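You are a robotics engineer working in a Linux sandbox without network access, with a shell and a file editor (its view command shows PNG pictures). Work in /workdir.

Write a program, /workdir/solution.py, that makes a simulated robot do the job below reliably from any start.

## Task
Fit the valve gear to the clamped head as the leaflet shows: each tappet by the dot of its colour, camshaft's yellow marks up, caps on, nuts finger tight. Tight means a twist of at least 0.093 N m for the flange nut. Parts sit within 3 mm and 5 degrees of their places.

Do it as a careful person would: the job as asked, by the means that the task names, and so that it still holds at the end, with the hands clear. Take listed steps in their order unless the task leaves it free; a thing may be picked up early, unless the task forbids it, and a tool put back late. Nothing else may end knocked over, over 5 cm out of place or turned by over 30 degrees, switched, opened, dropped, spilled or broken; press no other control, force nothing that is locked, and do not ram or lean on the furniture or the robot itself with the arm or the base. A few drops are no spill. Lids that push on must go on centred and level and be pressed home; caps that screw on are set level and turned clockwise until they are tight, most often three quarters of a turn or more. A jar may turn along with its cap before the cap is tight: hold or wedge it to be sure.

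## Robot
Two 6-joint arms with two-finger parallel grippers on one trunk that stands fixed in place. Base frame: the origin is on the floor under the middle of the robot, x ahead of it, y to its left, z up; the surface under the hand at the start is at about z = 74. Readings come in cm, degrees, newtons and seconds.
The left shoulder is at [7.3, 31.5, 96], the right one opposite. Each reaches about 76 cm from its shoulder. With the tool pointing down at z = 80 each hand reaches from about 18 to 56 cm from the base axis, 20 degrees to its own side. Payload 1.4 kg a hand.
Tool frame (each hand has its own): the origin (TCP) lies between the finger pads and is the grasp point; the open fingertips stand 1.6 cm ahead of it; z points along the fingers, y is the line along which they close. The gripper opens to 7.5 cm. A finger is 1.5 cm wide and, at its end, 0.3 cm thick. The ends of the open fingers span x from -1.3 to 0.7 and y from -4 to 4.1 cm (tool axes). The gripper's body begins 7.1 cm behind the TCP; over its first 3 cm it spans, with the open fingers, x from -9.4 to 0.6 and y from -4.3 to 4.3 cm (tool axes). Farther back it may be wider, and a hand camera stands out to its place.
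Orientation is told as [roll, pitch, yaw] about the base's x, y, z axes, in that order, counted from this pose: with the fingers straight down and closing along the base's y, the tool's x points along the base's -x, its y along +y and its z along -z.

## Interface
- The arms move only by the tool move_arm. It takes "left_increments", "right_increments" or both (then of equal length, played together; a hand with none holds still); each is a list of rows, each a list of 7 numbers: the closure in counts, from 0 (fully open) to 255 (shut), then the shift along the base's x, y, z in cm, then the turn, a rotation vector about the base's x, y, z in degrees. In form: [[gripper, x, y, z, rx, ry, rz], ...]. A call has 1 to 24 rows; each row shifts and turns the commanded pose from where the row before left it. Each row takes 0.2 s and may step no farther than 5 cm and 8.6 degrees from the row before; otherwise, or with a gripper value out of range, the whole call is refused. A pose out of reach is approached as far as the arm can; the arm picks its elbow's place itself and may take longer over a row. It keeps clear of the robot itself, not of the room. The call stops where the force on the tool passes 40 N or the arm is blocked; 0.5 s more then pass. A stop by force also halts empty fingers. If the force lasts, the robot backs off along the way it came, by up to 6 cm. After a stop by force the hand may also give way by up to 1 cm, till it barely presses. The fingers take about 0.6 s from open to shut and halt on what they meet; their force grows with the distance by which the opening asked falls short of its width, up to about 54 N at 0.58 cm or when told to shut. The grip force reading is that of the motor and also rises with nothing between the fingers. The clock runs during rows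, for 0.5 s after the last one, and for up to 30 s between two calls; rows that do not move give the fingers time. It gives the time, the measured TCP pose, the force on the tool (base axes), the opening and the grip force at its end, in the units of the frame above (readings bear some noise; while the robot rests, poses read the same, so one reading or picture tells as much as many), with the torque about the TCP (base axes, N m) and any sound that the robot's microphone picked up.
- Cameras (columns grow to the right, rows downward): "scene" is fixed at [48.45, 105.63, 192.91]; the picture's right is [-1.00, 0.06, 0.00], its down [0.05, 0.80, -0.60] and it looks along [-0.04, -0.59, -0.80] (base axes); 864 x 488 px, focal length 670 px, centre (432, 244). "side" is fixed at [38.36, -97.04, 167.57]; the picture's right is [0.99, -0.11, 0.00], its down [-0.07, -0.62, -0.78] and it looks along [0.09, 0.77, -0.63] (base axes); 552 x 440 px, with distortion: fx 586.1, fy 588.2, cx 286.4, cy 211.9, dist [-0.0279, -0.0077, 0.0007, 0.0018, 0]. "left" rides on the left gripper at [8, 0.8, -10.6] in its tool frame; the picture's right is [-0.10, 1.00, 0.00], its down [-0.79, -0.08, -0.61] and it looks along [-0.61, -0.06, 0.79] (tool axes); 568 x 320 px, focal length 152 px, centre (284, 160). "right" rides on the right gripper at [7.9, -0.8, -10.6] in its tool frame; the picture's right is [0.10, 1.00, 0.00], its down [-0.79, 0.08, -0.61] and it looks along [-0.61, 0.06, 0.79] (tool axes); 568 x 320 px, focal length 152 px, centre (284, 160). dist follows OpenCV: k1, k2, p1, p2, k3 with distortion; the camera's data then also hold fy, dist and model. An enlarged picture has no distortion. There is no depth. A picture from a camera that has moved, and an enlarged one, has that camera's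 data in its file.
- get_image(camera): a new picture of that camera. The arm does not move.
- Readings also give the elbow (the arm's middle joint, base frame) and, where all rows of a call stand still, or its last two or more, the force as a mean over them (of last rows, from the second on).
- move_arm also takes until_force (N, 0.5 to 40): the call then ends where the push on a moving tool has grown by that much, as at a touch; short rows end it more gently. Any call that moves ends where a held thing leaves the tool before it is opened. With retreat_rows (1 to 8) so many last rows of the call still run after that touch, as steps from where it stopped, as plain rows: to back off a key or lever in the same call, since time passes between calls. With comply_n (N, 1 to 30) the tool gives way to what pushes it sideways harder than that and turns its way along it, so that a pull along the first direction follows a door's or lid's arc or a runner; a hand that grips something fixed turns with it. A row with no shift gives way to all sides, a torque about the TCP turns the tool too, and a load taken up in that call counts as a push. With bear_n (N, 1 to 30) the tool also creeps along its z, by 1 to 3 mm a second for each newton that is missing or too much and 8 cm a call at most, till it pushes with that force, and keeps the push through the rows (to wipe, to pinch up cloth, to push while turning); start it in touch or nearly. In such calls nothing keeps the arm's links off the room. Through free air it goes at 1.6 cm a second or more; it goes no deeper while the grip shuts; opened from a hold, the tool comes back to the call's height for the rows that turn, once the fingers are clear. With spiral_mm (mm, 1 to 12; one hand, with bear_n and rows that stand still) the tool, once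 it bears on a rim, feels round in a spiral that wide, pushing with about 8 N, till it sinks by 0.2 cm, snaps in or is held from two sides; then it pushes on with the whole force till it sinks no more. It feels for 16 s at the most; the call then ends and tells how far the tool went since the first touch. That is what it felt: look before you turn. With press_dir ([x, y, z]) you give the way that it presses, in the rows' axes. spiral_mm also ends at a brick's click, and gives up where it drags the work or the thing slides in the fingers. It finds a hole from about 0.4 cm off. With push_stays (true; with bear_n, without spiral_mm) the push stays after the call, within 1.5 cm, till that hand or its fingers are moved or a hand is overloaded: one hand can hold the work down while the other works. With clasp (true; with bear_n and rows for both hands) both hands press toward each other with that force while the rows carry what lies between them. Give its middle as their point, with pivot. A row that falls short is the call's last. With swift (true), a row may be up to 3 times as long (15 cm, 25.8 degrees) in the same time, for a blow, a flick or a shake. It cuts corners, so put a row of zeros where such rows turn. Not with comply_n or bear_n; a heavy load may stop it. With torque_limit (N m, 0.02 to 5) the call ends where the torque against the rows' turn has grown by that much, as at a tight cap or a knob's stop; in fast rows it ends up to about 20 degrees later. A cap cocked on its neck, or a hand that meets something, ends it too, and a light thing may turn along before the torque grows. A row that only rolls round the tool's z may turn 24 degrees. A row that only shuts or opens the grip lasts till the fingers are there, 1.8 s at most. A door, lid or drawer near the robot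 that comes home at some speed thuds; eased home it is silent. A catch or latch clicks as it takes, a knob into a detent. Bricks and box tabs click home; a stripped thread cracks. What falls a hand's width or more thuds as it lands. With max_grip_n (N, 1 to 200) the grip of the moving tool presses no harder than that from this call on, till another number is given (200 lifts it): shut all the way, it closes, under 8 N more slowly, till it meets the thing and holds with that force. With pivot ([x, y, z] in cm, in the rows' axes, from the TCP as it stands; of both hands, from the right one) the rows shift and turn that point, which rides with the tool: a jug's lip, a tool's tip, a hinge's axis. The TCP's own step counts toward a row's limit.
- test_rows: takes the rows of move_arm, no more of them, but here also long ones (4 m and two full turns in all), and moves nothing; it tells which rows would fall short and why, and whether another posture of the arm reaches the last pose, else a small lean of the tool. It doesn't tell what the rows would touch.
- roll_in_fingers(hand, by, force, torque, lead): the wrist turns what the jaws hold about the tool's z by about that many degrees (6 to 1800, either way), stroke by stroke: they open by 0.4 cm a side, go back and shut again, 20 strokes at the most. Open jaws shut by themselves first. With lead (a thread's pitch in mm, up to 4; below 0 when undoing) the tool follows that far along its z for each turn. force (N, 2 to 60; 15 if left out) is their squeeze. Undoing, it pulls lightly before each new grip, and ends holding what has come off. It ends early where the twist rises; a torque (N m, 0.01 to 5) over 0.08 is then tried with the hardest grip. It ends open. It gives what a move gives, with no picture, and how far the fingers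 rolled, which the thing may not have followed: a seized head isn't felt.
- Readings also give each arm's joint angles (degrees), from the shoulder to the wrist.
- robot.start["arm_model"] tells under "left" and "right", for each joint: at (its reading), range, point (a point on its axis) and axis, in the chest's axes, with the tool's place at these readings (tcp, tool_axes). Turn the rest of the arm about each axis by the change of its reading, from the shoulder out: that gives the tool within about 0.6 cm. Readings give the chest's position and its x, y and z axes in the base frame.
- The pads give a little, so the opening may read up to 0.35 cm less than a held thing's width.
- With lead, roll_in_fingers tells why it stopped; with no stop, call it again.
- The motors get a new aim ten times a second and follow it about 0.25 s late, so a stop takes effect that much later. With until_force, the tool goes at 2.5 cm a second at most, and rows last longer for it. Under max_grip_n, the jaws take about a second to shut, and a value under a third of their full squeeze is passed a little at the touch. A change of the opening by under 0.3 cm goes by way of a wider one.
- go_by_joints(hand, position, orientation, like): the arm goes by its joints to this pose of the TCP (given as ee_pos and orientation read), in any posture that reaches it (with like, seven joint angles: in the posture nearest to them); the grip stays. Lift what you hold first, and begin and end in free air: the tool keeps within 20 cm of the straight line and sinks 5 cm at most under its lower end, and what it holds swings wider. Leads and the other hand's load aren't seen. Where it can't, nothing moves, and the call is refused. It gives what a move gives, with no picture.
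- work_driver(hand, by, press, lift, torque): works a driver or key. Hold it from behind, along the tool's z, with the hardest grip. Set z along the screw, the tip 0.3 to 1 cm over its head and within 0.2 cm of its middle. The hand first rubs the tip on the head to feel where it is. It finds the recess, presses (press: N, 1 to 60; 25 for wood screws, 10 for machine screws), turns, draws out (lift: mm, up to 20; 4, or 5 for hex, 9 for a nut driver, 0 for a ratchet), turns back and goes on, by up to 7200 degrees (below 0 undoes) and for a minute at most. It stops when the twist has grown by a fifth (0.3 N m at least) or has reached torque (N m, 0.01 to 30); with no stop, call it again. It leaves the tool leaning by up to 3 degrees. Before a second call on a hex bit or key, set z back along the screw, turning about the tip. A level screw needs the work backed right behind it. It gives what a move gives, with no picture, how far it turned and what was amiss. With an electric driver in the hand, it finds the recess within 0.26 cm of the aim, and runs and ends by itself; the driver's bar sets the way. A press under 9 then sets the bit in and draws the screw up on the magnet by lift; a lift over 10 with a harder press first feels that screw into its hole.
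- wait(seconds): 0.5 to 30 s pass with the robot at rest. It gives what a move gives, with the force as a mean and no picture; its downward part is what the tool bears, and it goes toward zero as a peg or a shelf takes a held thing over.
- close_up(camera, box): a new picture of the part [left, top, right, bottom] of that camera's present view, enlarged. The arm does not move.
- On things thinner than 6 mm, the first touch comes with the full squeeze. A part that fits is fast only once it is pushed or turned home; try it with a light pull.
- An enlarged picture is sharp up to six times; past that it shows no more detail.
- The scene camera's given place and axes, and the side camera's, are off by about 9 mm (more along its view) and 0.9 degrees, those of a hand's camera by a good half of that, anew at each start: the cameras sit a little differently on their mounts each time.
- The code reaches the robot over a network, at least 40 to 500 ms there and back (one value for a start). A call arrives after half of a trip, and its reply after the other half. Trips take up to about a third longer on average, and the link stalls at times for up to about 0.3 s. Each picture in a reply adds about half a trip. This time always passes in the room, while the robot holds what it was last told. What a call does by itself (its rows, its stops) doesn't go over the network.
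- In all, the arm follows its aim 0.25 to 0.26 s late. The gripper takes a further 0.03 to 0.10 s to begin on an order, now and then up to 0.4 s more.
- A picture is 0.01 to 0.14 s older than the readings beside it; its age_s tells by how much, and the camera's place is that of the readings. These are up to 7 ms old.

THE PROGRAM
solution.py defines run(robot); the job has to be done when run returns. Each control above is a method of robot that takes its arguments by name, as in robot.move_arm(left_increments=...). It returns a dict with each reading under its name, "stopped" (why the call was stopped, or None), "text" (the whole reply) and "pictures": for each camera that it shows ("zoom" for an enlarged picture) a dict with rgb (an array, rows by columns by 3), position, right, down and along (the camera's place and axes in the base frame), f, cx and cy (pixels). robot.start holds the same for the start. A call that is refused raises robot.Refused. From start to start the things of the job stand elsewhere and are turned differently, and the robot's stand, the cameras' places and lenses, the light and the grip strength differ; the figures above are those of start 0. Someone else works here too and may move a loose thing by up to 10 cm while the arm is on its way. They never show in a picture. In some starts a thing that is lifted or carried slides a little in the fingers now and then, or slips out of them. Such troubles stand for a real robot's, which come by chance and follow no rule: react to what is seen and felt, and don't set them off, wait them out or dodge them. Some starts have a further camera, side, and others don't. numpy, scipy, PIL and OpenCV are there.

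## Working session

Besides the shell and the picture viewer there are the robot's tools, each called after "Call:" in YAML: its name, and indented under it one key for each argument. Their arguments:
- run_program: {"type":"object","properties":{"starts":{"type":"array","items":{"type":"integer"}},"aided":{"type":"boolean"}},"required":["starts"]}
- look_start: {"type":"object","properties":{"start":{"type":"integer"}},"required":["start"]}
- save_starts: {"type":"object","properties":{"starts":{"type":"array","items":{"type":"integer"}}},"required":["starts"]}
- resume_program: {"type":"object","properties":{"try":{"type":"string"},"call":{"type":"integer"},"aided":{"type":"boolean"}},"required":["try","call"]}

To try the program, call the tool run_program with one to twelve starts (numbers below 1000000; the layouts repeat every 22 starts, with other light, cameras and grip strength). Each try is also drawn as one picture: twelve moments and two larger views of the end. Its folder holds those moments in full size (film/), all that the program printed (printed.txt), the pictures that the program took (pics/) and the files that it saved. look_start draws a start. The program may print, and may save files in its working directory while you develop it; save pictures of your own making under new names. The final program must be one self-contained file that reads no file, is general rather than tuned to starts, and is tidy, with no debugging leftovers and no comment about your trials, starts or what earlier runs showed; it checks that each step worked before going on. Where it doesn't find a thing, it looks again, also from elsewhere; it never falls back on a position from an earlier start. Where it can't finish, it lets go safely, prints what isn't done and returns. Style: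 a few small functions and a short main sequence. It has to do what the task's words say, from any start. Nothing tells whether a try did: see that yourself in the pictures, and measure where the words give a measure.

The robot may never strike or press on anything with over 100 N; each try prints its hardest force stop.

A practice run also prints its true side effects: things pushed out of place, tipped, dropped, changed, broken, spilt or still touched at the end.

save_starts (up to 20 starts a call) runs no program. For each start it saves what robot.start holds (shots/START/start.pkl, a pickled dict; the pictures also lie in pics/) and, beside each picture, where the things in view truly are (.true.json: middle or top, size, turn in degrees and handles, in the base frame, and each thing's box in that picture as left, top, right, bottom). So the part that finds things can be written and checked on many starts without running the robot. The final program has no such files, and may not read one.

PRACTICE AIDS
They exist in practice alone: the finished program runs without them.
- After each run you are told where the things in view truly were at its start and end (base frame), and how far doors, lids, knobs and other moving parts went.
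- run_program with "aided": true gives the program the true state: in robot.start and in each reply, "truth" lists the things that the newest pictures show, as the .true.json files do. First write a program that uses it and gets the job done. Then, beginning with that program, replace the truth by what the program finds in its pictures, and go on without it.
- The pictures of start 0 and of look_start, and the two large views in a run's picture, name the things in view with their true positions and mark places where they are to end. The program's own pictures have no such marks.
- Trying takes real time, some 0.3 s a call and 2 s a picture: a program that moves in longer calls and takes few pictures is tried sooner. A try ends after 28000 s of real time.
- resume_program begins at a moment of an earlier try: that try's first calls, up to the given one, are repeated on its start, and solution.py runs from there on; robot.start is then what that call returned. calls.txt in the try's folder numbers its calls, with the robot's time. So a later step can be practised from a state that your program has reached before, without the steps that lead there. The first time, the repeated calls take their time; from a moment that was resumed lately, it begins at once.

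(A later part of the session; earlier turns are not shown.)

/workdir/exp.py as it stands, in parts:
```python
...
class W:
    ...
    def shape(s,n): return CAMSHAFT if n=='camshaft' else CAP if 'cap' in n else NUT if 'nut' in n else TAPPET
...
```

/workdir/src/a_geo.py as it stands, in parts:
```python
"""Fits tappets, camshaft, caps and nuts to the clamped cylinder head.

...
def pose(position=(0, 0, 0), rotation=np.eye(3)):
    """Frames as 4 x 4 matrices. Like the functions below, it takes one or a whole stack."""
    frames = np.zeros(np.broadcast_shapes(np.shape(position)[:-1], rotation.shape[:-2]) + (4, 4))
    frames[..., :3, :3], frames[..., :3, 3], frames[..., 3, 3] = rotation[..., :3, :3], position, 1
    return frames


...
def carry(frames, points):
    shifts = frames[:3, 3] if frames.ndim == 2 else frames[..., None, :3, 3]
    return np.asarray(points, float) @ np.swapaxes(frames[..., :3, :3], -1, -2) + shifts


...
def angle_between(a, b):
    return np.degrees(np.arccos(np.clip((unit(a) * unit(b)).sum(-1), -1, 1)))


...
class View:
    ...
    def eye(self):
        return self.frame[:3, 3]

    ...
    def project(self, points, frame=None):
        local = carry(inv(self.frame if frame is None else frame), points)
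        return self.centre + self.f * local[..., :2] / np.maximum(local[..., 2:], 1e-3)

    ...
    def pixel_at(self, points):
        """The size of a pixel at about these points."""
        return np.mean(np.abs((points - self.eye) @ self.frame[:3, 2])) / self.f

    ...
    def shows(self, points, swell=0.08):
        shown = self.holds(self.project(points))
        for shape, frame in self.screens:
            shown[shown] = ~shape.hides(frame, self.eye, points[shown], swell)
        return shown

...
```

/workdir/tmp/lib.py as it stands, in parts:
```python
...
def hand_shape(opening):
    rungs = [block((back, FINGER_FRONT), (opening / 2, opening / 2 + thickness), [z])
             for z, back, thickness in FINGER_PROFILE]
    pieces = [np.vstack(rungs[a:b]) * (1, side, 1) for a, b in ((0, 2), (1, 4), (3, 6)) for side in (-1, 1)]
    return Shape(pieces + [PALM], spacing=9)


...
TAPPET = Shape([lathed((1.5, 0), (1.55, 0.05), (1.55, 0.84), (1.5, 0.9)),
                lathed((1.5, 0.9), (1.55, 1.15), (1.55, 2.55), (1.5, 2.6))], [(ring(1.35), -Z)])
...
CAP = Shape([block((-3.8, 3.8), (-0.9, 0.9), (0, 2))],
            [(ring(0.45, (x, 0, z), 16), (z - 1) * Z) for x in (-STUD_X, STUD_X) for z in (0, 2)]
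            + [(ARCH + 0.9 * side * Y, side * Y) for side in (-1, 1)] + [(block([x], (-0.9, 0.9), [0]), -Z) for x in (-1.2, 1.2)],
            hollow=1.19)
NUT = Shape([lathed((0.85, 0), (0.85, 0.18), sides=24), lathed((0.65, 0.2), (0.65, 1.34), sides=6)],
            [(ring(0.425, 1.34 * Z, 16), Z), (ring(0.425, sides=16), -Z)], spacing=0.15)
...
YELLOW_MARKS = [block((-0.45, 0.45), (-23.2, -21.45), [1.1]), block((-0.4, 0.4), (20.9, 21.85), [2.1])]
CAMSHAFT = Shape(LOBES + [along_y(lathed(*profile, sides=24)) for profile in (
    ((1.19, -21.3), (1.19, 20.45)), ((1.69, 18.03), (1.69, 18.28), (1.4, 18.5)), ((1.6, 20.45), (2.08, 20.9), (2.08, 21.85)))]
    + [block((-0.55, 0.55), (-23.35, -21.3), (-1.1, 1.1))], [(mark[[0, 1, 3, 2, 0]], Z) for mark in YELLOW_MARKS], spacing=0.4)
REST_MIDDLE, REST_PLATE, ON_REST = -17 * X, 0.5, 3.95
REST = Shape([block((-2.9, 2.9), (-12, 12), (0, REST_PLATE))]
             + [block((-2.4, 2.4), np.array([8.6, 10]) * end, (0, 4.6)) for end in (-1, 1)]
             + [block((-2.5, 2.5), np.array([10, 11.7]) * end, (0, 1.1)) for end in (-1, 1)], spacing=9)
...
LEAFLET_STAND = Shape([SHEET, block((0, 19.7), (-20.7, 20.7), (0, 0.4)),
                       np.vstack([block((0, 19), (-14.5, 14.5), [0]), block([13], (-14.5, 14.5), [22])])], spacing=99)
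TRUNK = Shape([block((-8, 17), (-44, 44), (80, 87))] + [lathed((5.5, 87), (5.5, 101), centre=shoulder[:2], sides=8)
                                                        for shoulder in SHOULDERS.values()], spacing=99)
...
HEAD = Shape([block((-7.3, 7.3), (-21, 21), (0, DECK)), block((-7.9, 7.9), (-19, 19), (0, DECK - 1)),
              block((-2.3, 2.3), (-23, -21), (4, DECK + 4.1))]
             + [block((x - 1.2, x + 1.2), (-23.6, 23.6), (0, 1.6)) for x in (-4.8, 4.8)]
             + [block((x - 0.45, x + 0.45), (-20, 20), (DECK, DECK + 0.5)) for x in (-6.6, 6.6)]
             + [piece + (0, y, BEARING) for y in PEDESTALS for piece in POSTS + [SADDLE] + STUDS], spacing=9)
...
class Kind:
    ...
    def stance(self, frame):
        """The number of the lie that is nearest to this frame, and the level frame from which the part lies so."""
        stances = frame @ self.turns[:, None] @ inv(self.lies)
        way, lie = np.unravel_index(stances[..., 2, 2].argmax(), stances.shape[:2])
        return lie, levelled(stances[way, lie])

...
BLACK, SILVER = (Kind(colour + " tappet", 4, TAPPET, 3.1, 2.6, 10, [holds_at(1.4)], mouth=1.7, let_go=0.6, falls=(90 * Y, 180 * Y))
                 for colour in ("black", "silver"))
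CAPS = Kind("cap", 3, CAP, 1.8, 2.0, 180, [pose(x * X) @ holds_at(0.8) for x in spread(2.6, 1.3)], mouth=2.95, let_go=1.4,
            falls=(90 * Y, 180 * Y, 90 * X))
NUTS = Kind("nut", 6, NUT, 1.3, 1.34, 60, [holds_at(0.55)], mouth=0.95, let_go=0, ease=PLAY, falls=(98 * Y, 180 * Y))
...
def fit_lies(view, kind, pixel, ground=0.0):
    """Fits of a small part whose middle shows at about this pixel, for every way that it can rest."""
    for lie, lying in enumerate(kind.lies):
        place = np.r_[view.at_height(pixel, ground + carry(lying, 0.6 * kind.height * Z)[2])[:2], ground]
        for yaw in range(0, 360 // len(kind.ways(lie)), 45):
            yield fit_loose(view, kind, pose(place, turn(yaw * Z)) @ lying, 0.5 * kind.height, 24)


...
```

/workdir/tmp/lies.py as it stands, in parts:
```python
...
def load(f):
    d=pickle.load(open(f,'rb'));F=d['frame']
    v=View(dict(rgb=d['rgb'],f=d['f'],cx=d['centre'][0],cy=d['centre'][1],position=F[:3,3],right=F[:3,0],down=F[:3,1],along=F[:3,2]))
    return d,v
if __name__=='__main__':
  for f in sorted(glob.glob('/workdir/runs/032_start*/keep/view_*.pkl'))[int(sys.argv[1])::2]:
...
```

View /workdir/tmp/o.png

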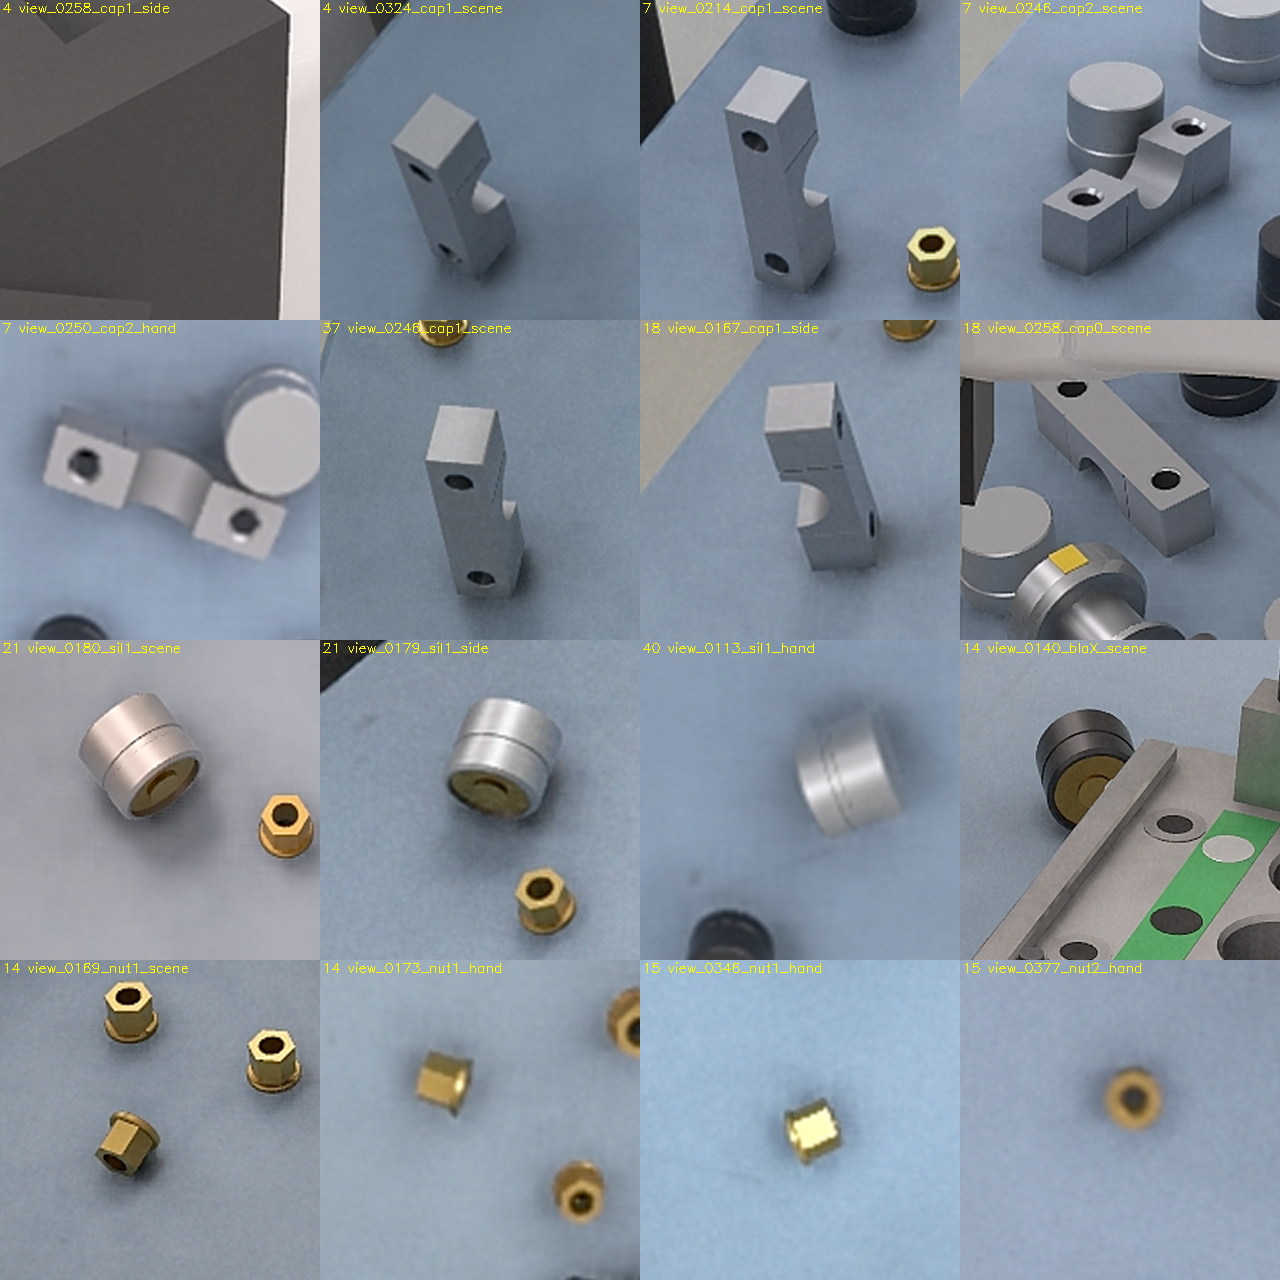

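```bash
cd /workdir; cat > tmp/lies2.py <<'E'
import sys;sys.path.insert(0,'/workdir')
from tmp.lies import *
SH=dict(TAPPET=TAPPET,CAP=CAP,NUT=NUT,CAMSHAFT=CAMSHAFT,HEAD=HEAD,REST=REST,LEAFLET_STAND=LEAFLET_STAND,TRUNK=TRUNK)
def cases(pat):
  for f in sorted(glob.glob(pat)):
    d,v=load(f)
    if 'view_' in f:
        if 'X_' in f: continue
        v.screens=[(HEAD,np.eye(4)),(REST,pose(REST_MIDDLE)),(LEAFLET_STAND,d['leaflet']),(TRUNK,pose(-d['head']))]+[(CAMSHAFT,F) for n,F in d['others'] if n=='camshaft']
        if 'hand' in f: v.screens+=[(hand_shape(round(o,1)),T) for o,T in d['hand']]
        k=KN[d['kind']];P=d['part']
    else:
        if d['shape']=='CAMSHAFT': continue
        k=dict(TAPPET=SILVER,CAP=CAPS,NUT=NUTS)[d['shape']];P=d['guess']
        v.screens=[(SH[n],F) if n in SH else (hand_shape(round(k.span,1)),F) for n,F in d['screens']]
    if v.shows(carry(P,k.shape.points)).mean()>.7: yield f.split('start')[1].replace('/keep/',' ')[:-4],v,k,P
if __name__=='__main__':
  for name,v,k,P in cases(sys.argv[1]):
    fits=sorted(fit_lies(v,k,v.project(carry(P,k.height*.6*Z))),key=lambda f:-f[0])
    right=[f for f in fits if angle_between(f[1][:3,2],P[:3,2])<25 and k.stance(f[1])[0]==k.stance(P)[0]][:1];wrong=[f for f in fits if angle_between(f[1][:3,2],P[:3,2])>35][:1]
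    print(name,k.name[-3:],k.stance(P)[0],'px %.3f'%v.pixel_at(P[:3,3]),*['%s %.1f/%.2f L%d %.0f'%(t,f[0],f[2],k.stance(f[1])[0],angle_between(f[1][:3,2],P[:3,2])) for t,ff in(('right',right),('wrong',wrong)) for f in ff],'' if right and right[0][0]>wrong[0][0] else 'BAD')
E
(python3 tmp/lies2.py '/workdir/runs/032_start*/keep/*measure.pkl' > tmp/l0.txt & python3 tmp/lies2.py '/workdir/runs/032_start*/keep/view*scene.pkl' > tmp/l1.txt; wait); cat tmp/l0.txt tmp/l1.txt
```

```text
14 0112_measure pet 0 px 0.039 right 14.7/0.88 L0 0 wrong -0.9/0.26 L1 90 
14 0114_measure pet 0 px 0.030 right 11.9/0.92 L0 0 wrong -0.8/0.26 L1 90 
14 0148_measure nut 0 px 0.028 right 6.9/0.74 L0 0 wrong 3.8/0.70 L2 180 
14 0150_measure nut 0 px 0.020 right 8.2/0.84 L0 0 wrong 3.6/0.70 L2 180 
14 0178_measure nut 1 px 0.024 right 1.4/0.41 L1 6 wrong 3.0/0.47 L1 163 BAD
14 0180_measure nut 1 px 0.015 right 6.1/0.80 L1 5 wrong 2.8/0.48 L0 98 
14 0207_measure nut 2 px 0.020 right 6.6/0.98 L2 0 wrong 1.7/0.42 L1 82 
14 0209_measure nut 2 px 0.016 right 6.6/0.98 L2 0 wrong 1.6/0.41 L1 82 
14 0233_measure nut 1 px 0.019 right 6.0/0.72 L1 5 wrong 3.3/0.53 L1 163 
14 0235_measure nut 1 px 0.017 right 5.8/0.70 L1 0 wrong 3.1/0.58 L1 89 
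15 0199_measure pet 0 px 0.032 right 15.7/0.81 L0 0 wrong 11.1/0.61 L2 180 
15 0201_measure pet 0 px 0.022 right 14.6/0.79 L0 0 wrong 13.0/0.67 L2 180 
15 0227_measure pet 1 px 0.026 right 9.2/0.62 L1 0 wrong 7.7/0.53 L1 180 
15 0229_measure pet 1 px 0.019 right 10.8/0.67 L1 0 wrong 8.2/0.54 L1 180 
15 0257_measure pet 2 px 0.029 right 16.7/0.90 L2 0 wrong 1.5/0.36 L1 90 
15 0259_measure pet 2 px 0.022 right 14.7/0.83 L2 0 wrong 1.6/0.36 L1 90 
15 0284_measure pet 1 px 0.026 right 9.2/0.66 L1 0 wrong 5.8/0.52 L1 179 
15 0286_measure pet 1 px 0.019 right 11.7/0.76 L1 0 wrong 6.9/0.57 L1 179 
15 0316_measure nut 0 px 0.028 right 9.0/0.90 L0 0 wrong 2.8/0.48 L1 98 
15 0318_measure nut 0 px 0.018 right 9.6/0.91 L0 0 wrong 3.9/0.53 L1 98 
15 0349_measure nut 1 px 0.020 right 5.2/0.76 L1 7 wrong 2.1/0.45 L1 162 
15 0351_measure nut 1 px 0.017 right 7.5/0.82 L1 2 wrong 2.6/0.48 L1 85 
15 0382_measure nut 2 px 0.025 right 7.5/0.84 L2 0 wrong 3.7/0.53 L0 180 
15 0384_measure nut 2 px 0.016 right 7.3/0.84 L2 0 wrong 4.5/0.59 L0 180 
15 0409_measure nut 1 px 0.021 right 2.6/0.50 L1 12 wrong 3.1/0.59 L2 82 BAD
15 0411_measure nut 1 px 0.017 right 3.5/0.56 L1 11 wrong 3.8/0.55 L0 98 BAD
18 0088_measure cap 0 px 0.037 right 9.8/0.81 L0 0 wrong 7.7/0.67 L2 180 
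18 0090_measure cap 0 px 0.026 right 12.2/0.80 L0 0 wrong 11.0/0.70 L2 180 
18 0117_measure cap 1 px 0.026 right 4.9/0.69 L1 0 wrong 4.7/0.67 L1 179 
18 0119_measure cap 1 px 0.020 right 6.6/0.82 L1 0 wrong 6.9/0.84 L1 180 BAD
18 0144_measure cap 2 px 0.034 right 5.8/0.59 L2 0 wrong 5.5/0.60 L0 180 
18 0146_measure cap 2 px 0.025 right 10.2/0.68 L2 0 wrong 9.5/0.70 L0 180 
18 0173_measure cap 1 px 0.043 right 8.7/0.71 L1 0 wrong 7.0/0.63 L1 180 
18 0175_measure cap 1 px 0.035 right 13.6/0.72 L1 1 wrong 8.3/0.54 L1 82 
18 0204_measure cap 3 px 0.043 right 18.5/0.91 L3 0 wrong 13.2/0.71 L3 180 
18 0206_measure cap 3 px 0.036 right 12.1/0.90 L3 0 wrong 7.0/0.65 L3 180 
18 0237_measure cap 1 px 0.027 right 5.8/0.72 L1 1 wrong 4.8/0.57 L1 179 
18 0239_measure cap 1 px 0.020 right 9.3/0.79 L1 0 wrong 9.8/0.73 L1 180 BAD
21 0153_measure pet 0 px 0.030 right 8.9/0.73 L0 0 wrong -3.3/0.17 L1 90 
21 0155_measure pet 0 px 0.023 right 8.8/0.76 L0 0 wrong -2.9/0.18 L1 90 
21 0186_measure pet 1 px 0.026 right 5.1/0.48 L1 0 wrong 3.7/0.41 L1 180 
21 0196_measure nut 0 px 0.028 right 7.8/0.82 L0 0 wrong 3.5/0.69 L2 180 
21 0198_measure nut 0 px 0.020 right 9.0/0.88 L0 0 wrong 3.4/0.65 L2 180 
29 0183_measure pet 0 px 0.037 right 10.2/0.83 L0 0 wrong -1.4/0.25 L1 90 
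29 0185_measure pet 0 px 0.028 right 9.6/0.80 L0 0 wrong -1.4/0.24 L1 90 
29 0218_measure pet 1 px 0.026 right 5.0/0.49 L1 1 wrong 0.6/0.32 L1 178 
29 0227_measure nut 0 px 0.028 right -3.9/0.03 L0 0 wrong -2.5/0.02 L2 180 BAD
37 0221_measure cap 0 px 0.034 right 8.0/0.74 L0 0 wrong 6.5/0.62 L2 180 
37 0223_measure cap 0 px 0.024 right 7.3/0.73 L0 0 wrong 6.1/0.62 L2 180 
37 0255_measure cap 1 px 0.042 right 14.5/0.72 L1 0 wrong 12.3/0.67 L1 179 
37 0257_measure cap 1 px 0.034 right 9.6/0.70 L1 0 wrong 9.4/0.68 L1 180 
37 0290_measure cap 2 px 0.041 right 13.3/0.88 L2 0 wrong 13.0/0.84 L0 180 
37 0292_measure cap 2 px 0.034 right 12.6/0.85 L2 0 wrong 12.2/0.81 L0 180 
37 0321_measure cap 1 px 0.026 right 4.3/0.86 L1 0 wrong 4.3/0.86 L1 180 
37 0323_measure cap 1 px 0.020 right 4.3/0.87 L1 1 wrong 4.3/0.87 L1 180 
4 0236_measure cap 0 px 0.037 right 9.2/0.83 L0 0 wrong 7.2/0.67 L2 180 
4 0238_measure cap 0 px 0.026 right 7.8/0.83 L0 0 wrong 5.0/0.65 L3 90 
4 0264_measure cap 1 px 0.026 right 3.5/0.77 L1 1 wrong 3.5/0.77 L1 179 BAD
4 0266_measure cap 1 px 0.020 right 4.0/0.82 L1 0 wrong 4.0/0.82 L1 180 BAD
4 0296_measure cap 2 px 0.035 right 6.6/0.63 L2 0 wrong 6.6/0.65 L0 180 
4 0298_measure cap 2 px 0.026 right 9.7/0.65 L2 0 wrong 9.5/0.69 L0 180 
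4 0332_measure cap 1 px 0.025 right 4.1/0.85 L1 0 wrong 4.1/0.85 L1 180 BAD
4 0334_measure cap 1 px 0.019 right 4.1/0.83 L1 0 wrong 4.1/0.83 L1 180 BAD
4 0363_measure cap 3 px 0.034 right 5.9/0.67 L3 0 wrong 5.1/0.62 L3 179 
4 0365_measure cap 3 px 0.024 right 8.4/0.66 L3 1 wrong 7.6/0.59 L3 179 
4 0399_measure cap 1 px 0.026 right 3.9/0.82 L1 1 wrong 3.9/0.82 L1 179 BAD
4 0401_measure cap 1 px 0.020 right 3.6/0.78 L1 0 wrong 3.6/0.78 L1 180 BAD
40 0088_measure pet 0 px 0.034 right 11.6/0.90 L0 0 wrong -3.0/0.18 L1 90 
40 0090_measure pet 0 px 0.026 right 10.5/0.84 L0 0 wrong -1.7/0.22 L1 90 
40 0118_measure pet 1 px 0.028 right 7.9/0.52 L1 1 wrong 1.5/0.36 L1 86 
40 0130_measure nut 0 px 0.028 right 7.9/0.78 L0 0 wrong 4.1/0.71 L2 180 
40 0132_measure nut 0 px 0.020 right 8.0/0.82 L0 0 wrong 5.2/0.84 L2 180 
40 0161_measure nut 1 px 0.020 right 3.9/0.61 L1 5 wrong 2.6/0.48 L1 102 
40 0163_measure nut 1 px 0.017 right 4.5/0.64 L1 2 wrong 3.4/0.54 L1 88 
6 0129_measure pet 0 px 0.029 right 12.6/0.71 L0 0 wrong 3.5/0.40 L2 180 
6 0131_measure pet 0 px 0.020 right 11.7/0.69 L0 0 wrong 7.1/0.50 L2 180 
6 0163_measure pet 1 px 0.026 right 4.0/0.46 L1 1 wrong 1.0/0.34 L1 180 
6 0173_measure nut 0 px 0.026 right 7.0/0.75 L0 0 wrong 3.2/0.64 L2 180 
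6 0175_measure nut 0 px 0.019 right 7.5/0.81 L0 0 wrong 3.9/0.71 L2 180 
7 0192_measure cap 0 px 0.037 right 10.0/0.82 L0 0 wrong 8.0/0.68 L2 180 
7 0194_measure cap 0 px 0.026 right 9.5/0.83 L0 0 wrong 7.7/0.69 L2 180 
7 0223_measure cap 1 px 0.042 right 13.0/0.67 L1 1 wrong 10.8/0.63 L1 179 
7 0225_measure cap 1 px 0.034 right 12.0/0.64 L1 1 wrong 9.8/0.59 L1 179 
7 0253_measure cap 2 px 0.041 right 18.0/0.83 L2 0 wrong 14.2/0.74 L0 180 
7 0255_measure cap 2 px 0.034 right 17.8/0.83 L2 0 wrong 15.2/0.77 L0 180 
7 0289_measure cap 1 px 0.025 right 4.1/0.84 L1 1 wrong 4.1/0.84 L1 179 BAD
7 0291_measure cap 1 px 0.020 right 4.2/0.85 L1 0 wrong 4.2/0.85 L1 180 
7 0316_measure cap 3 px 0.035 right 7.9/0.78 L3 3 wrong 5.4/0.63 L3 177 
7 0318_measure cap 3 px 0.024 right 7.2/0.65 L3 2 wrong 7.6/0.63 L3 178 BAD
7 0342_measure cap 1 px 0.026 right 5.8/0.72 L1 0 wrong 8.4/0.79 L1 180 BAD
7 0344_measure cap 1 px 0.020 right 3.9/0.82 L1 0 wrong 3.9/0.82 L1 180 BAD
14 view_0169_nut1_scene nut 1 px 0.063 right 5.3/0.63 L1 2 wrong 6.0/0.65 L0 98 BAD
14 view_0200_nut2_scene nut 2 px 0.047 right 8.2/0.89 L2 0 wrong 6.1/0.65 L1 82 
14 view_0226_nut1_scene nut 1 px 0.047 right 7.5/0.85 L1 6 wrong 5.9/0.70 L1 79 
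14 view_0254_nut0_scene nut 0 px 0.060 right 10.5/0.92 L0 0 wrong 7.7/0.76 L1 98 
15 view_0220_bla1_scene pet 1 px 0.045 right -7.2/0.00 L1 3 wrong 8.8/0.55 L1 180 BAD
15 view_0250_bla2_scene pet 2 px 0.060 right 17.7/0.77 L2 0 wrong 10.6/0.58 L1 90 
15 view_0277_bla1_scene pet 1 px 0.061 right 16.6/0.82 L1 0 wrong 12.6/0.63 L1 178 
15 view_0307_bla0_scene pet 0 px 0.059 right 15.9/0.73 L0 0 wrong 3.1/0.39 L1 90 
15 view_0342_nut1_scene nut 1 px 0.045 right 5.9/0.72 L1 5 wrong 4.0/0.54 L0 98 
15 view_0373_nut2_scene nut 2 px 0.060 right 8.6/0.95 L2 0 wrong 6.3/0.67 L0 180 
15 view_0402_nut1_scene nut 1 px 0.045 right 5.2/0.61 L1 23 wrong 4.4/0.57 L1 55 
15 view_0432_nut0_scene nut 0 px 0.058 right 10.9/0.93 L0 0 wrong 5.8/0.66 L1 98 
18 view_0110_cap1_scene cap 1 px 0.048 right 10.8/0.70 L1 0 wrong 9.1/0.61 L1 179 
18 view_0137_cap2_scene cap 2 px 0.056 right 14.1/0.70 L2 0 wrong 11.7/0.65 L0 180 
18 view_0166_cap1_scene cap 1 px 0.048 right 10.2/0.75 L1 1 wrong 9.9/0.79 L1 179 
18 view_0197_cap3_scene cap 3 px 0.059 right 12.5/0.86 L3 0 wrong 8.3/0.67 L3 180 
18 view_0230_cap1_scene cap 1 px 0.053 right -9.6/0.02 L1 2 wrong -8.9/0.02 L3 150 BAD
18 view_0258_cap0_scene cap 0 px 0.059 right 14.4/0.75 L0 0 wrong 10.4/0.61 L2 180 
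21 view_0180_sil1_scene pet 1 px 0.061 right 9.6/0.55 L1 3 wrong 8.5/0.52 L0 90 
21 view_0217_nut1_scene nut 1 px 0.056 right 6.6/0.73 L1 2 wrong 6.4/0.72 L1 94 
29 view_0212_sil1_scene pet 1 px 0.069 right 12.1/0.63 L1 4 wrong 9.4/0.56 L0 90 
37 view_0246_cap1_scene cap 1 px 0.057 right 13.6/0.77 L1 0 wrong 9.7/0.61 L1 180 
37 view_0283_cap2_scene cap 2 px 0.043 right 13.5/0.72 L2 0 wrong 9.0/0.59 L0 180 
37 view_0314_cap1_scene cap 1 px 0.057 right 11.7/0.71 L1 0 wrong 9.0/0.59 L1 179 
4 view_0257_cap1_scene cap 1 px 0.076 right 13.4/0.75 L1 1 wrong 9.3/0.64 L1 178 
4 view_0289_cap2_scene cap 2 px 0.077 right 19.3/0.82 L2 0 wrong 14.2/0.69 L0 180 
4 view_0324_cap1_scene cap 1 px 0.076 right 12.5/0.76 L1 0 wrong 8.9/0.60 L1 180 
4 view_0356_cap3_scene cap 3 px 0.078 right 17.5/0.79 L3 1 wrong 11.1/0.62 L3 179 
4 view_0391_cap1_scene cap 1 px 0.076 right 12.3/0.75 L1 0 wrong 8.7/0.59 L1 180 
4 view_0420_cap0_scene cap 0 px 0.063 right 19.1/0.87 L0 0 wrong 14.5/0.72 L2 180 
40 view_0110_sil1_scene pet 1 px 0.058 right -4.3/0.00 L1 10 wrong -0.8/0.28 L1 51 BAD
40 view_0155_nut1_scene nut 1 px 0.053 right 3.2/0.51 L1 12 wrong 5.0/0.60 L0 98 BAD
6 view_0156_sil1_scene pet 1 px 0.053 right 10.1/0.62 L1 1 wrong 5.5/0.48 L1 92 
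7 view_0214_cap1_scene cap 1 px 0.060 right 14.7/0.77 L1 0 wrong 10.6/0.62 L1 180 
7 view_0246_cap2_scene cap 2 px 0.049 right 15.4/0.77 L2 0 wrong 11.2/0.65 L0 180 
7 view_0281_cap1_scene cap 1 px 0.060 right 14.8/0.77 L1 0 wrong 10.8/0.63 L1 180 
7 view_0309_cap3_scene cap 3 px 0.066 right 18.2/0.82 L3 3 wrong 12.2/0.65 L3 177 
7 view_0335_cap1_scene cap 1 px 0.065 right 14.4/0.77 L1 0 wrong 11.3/0.66 L1 179 
7 view_0363_cap0_scene cap 0 px 0.057 right 19.0/0.88 L0 0 wrong 14.2/0.71 L2 180 
```

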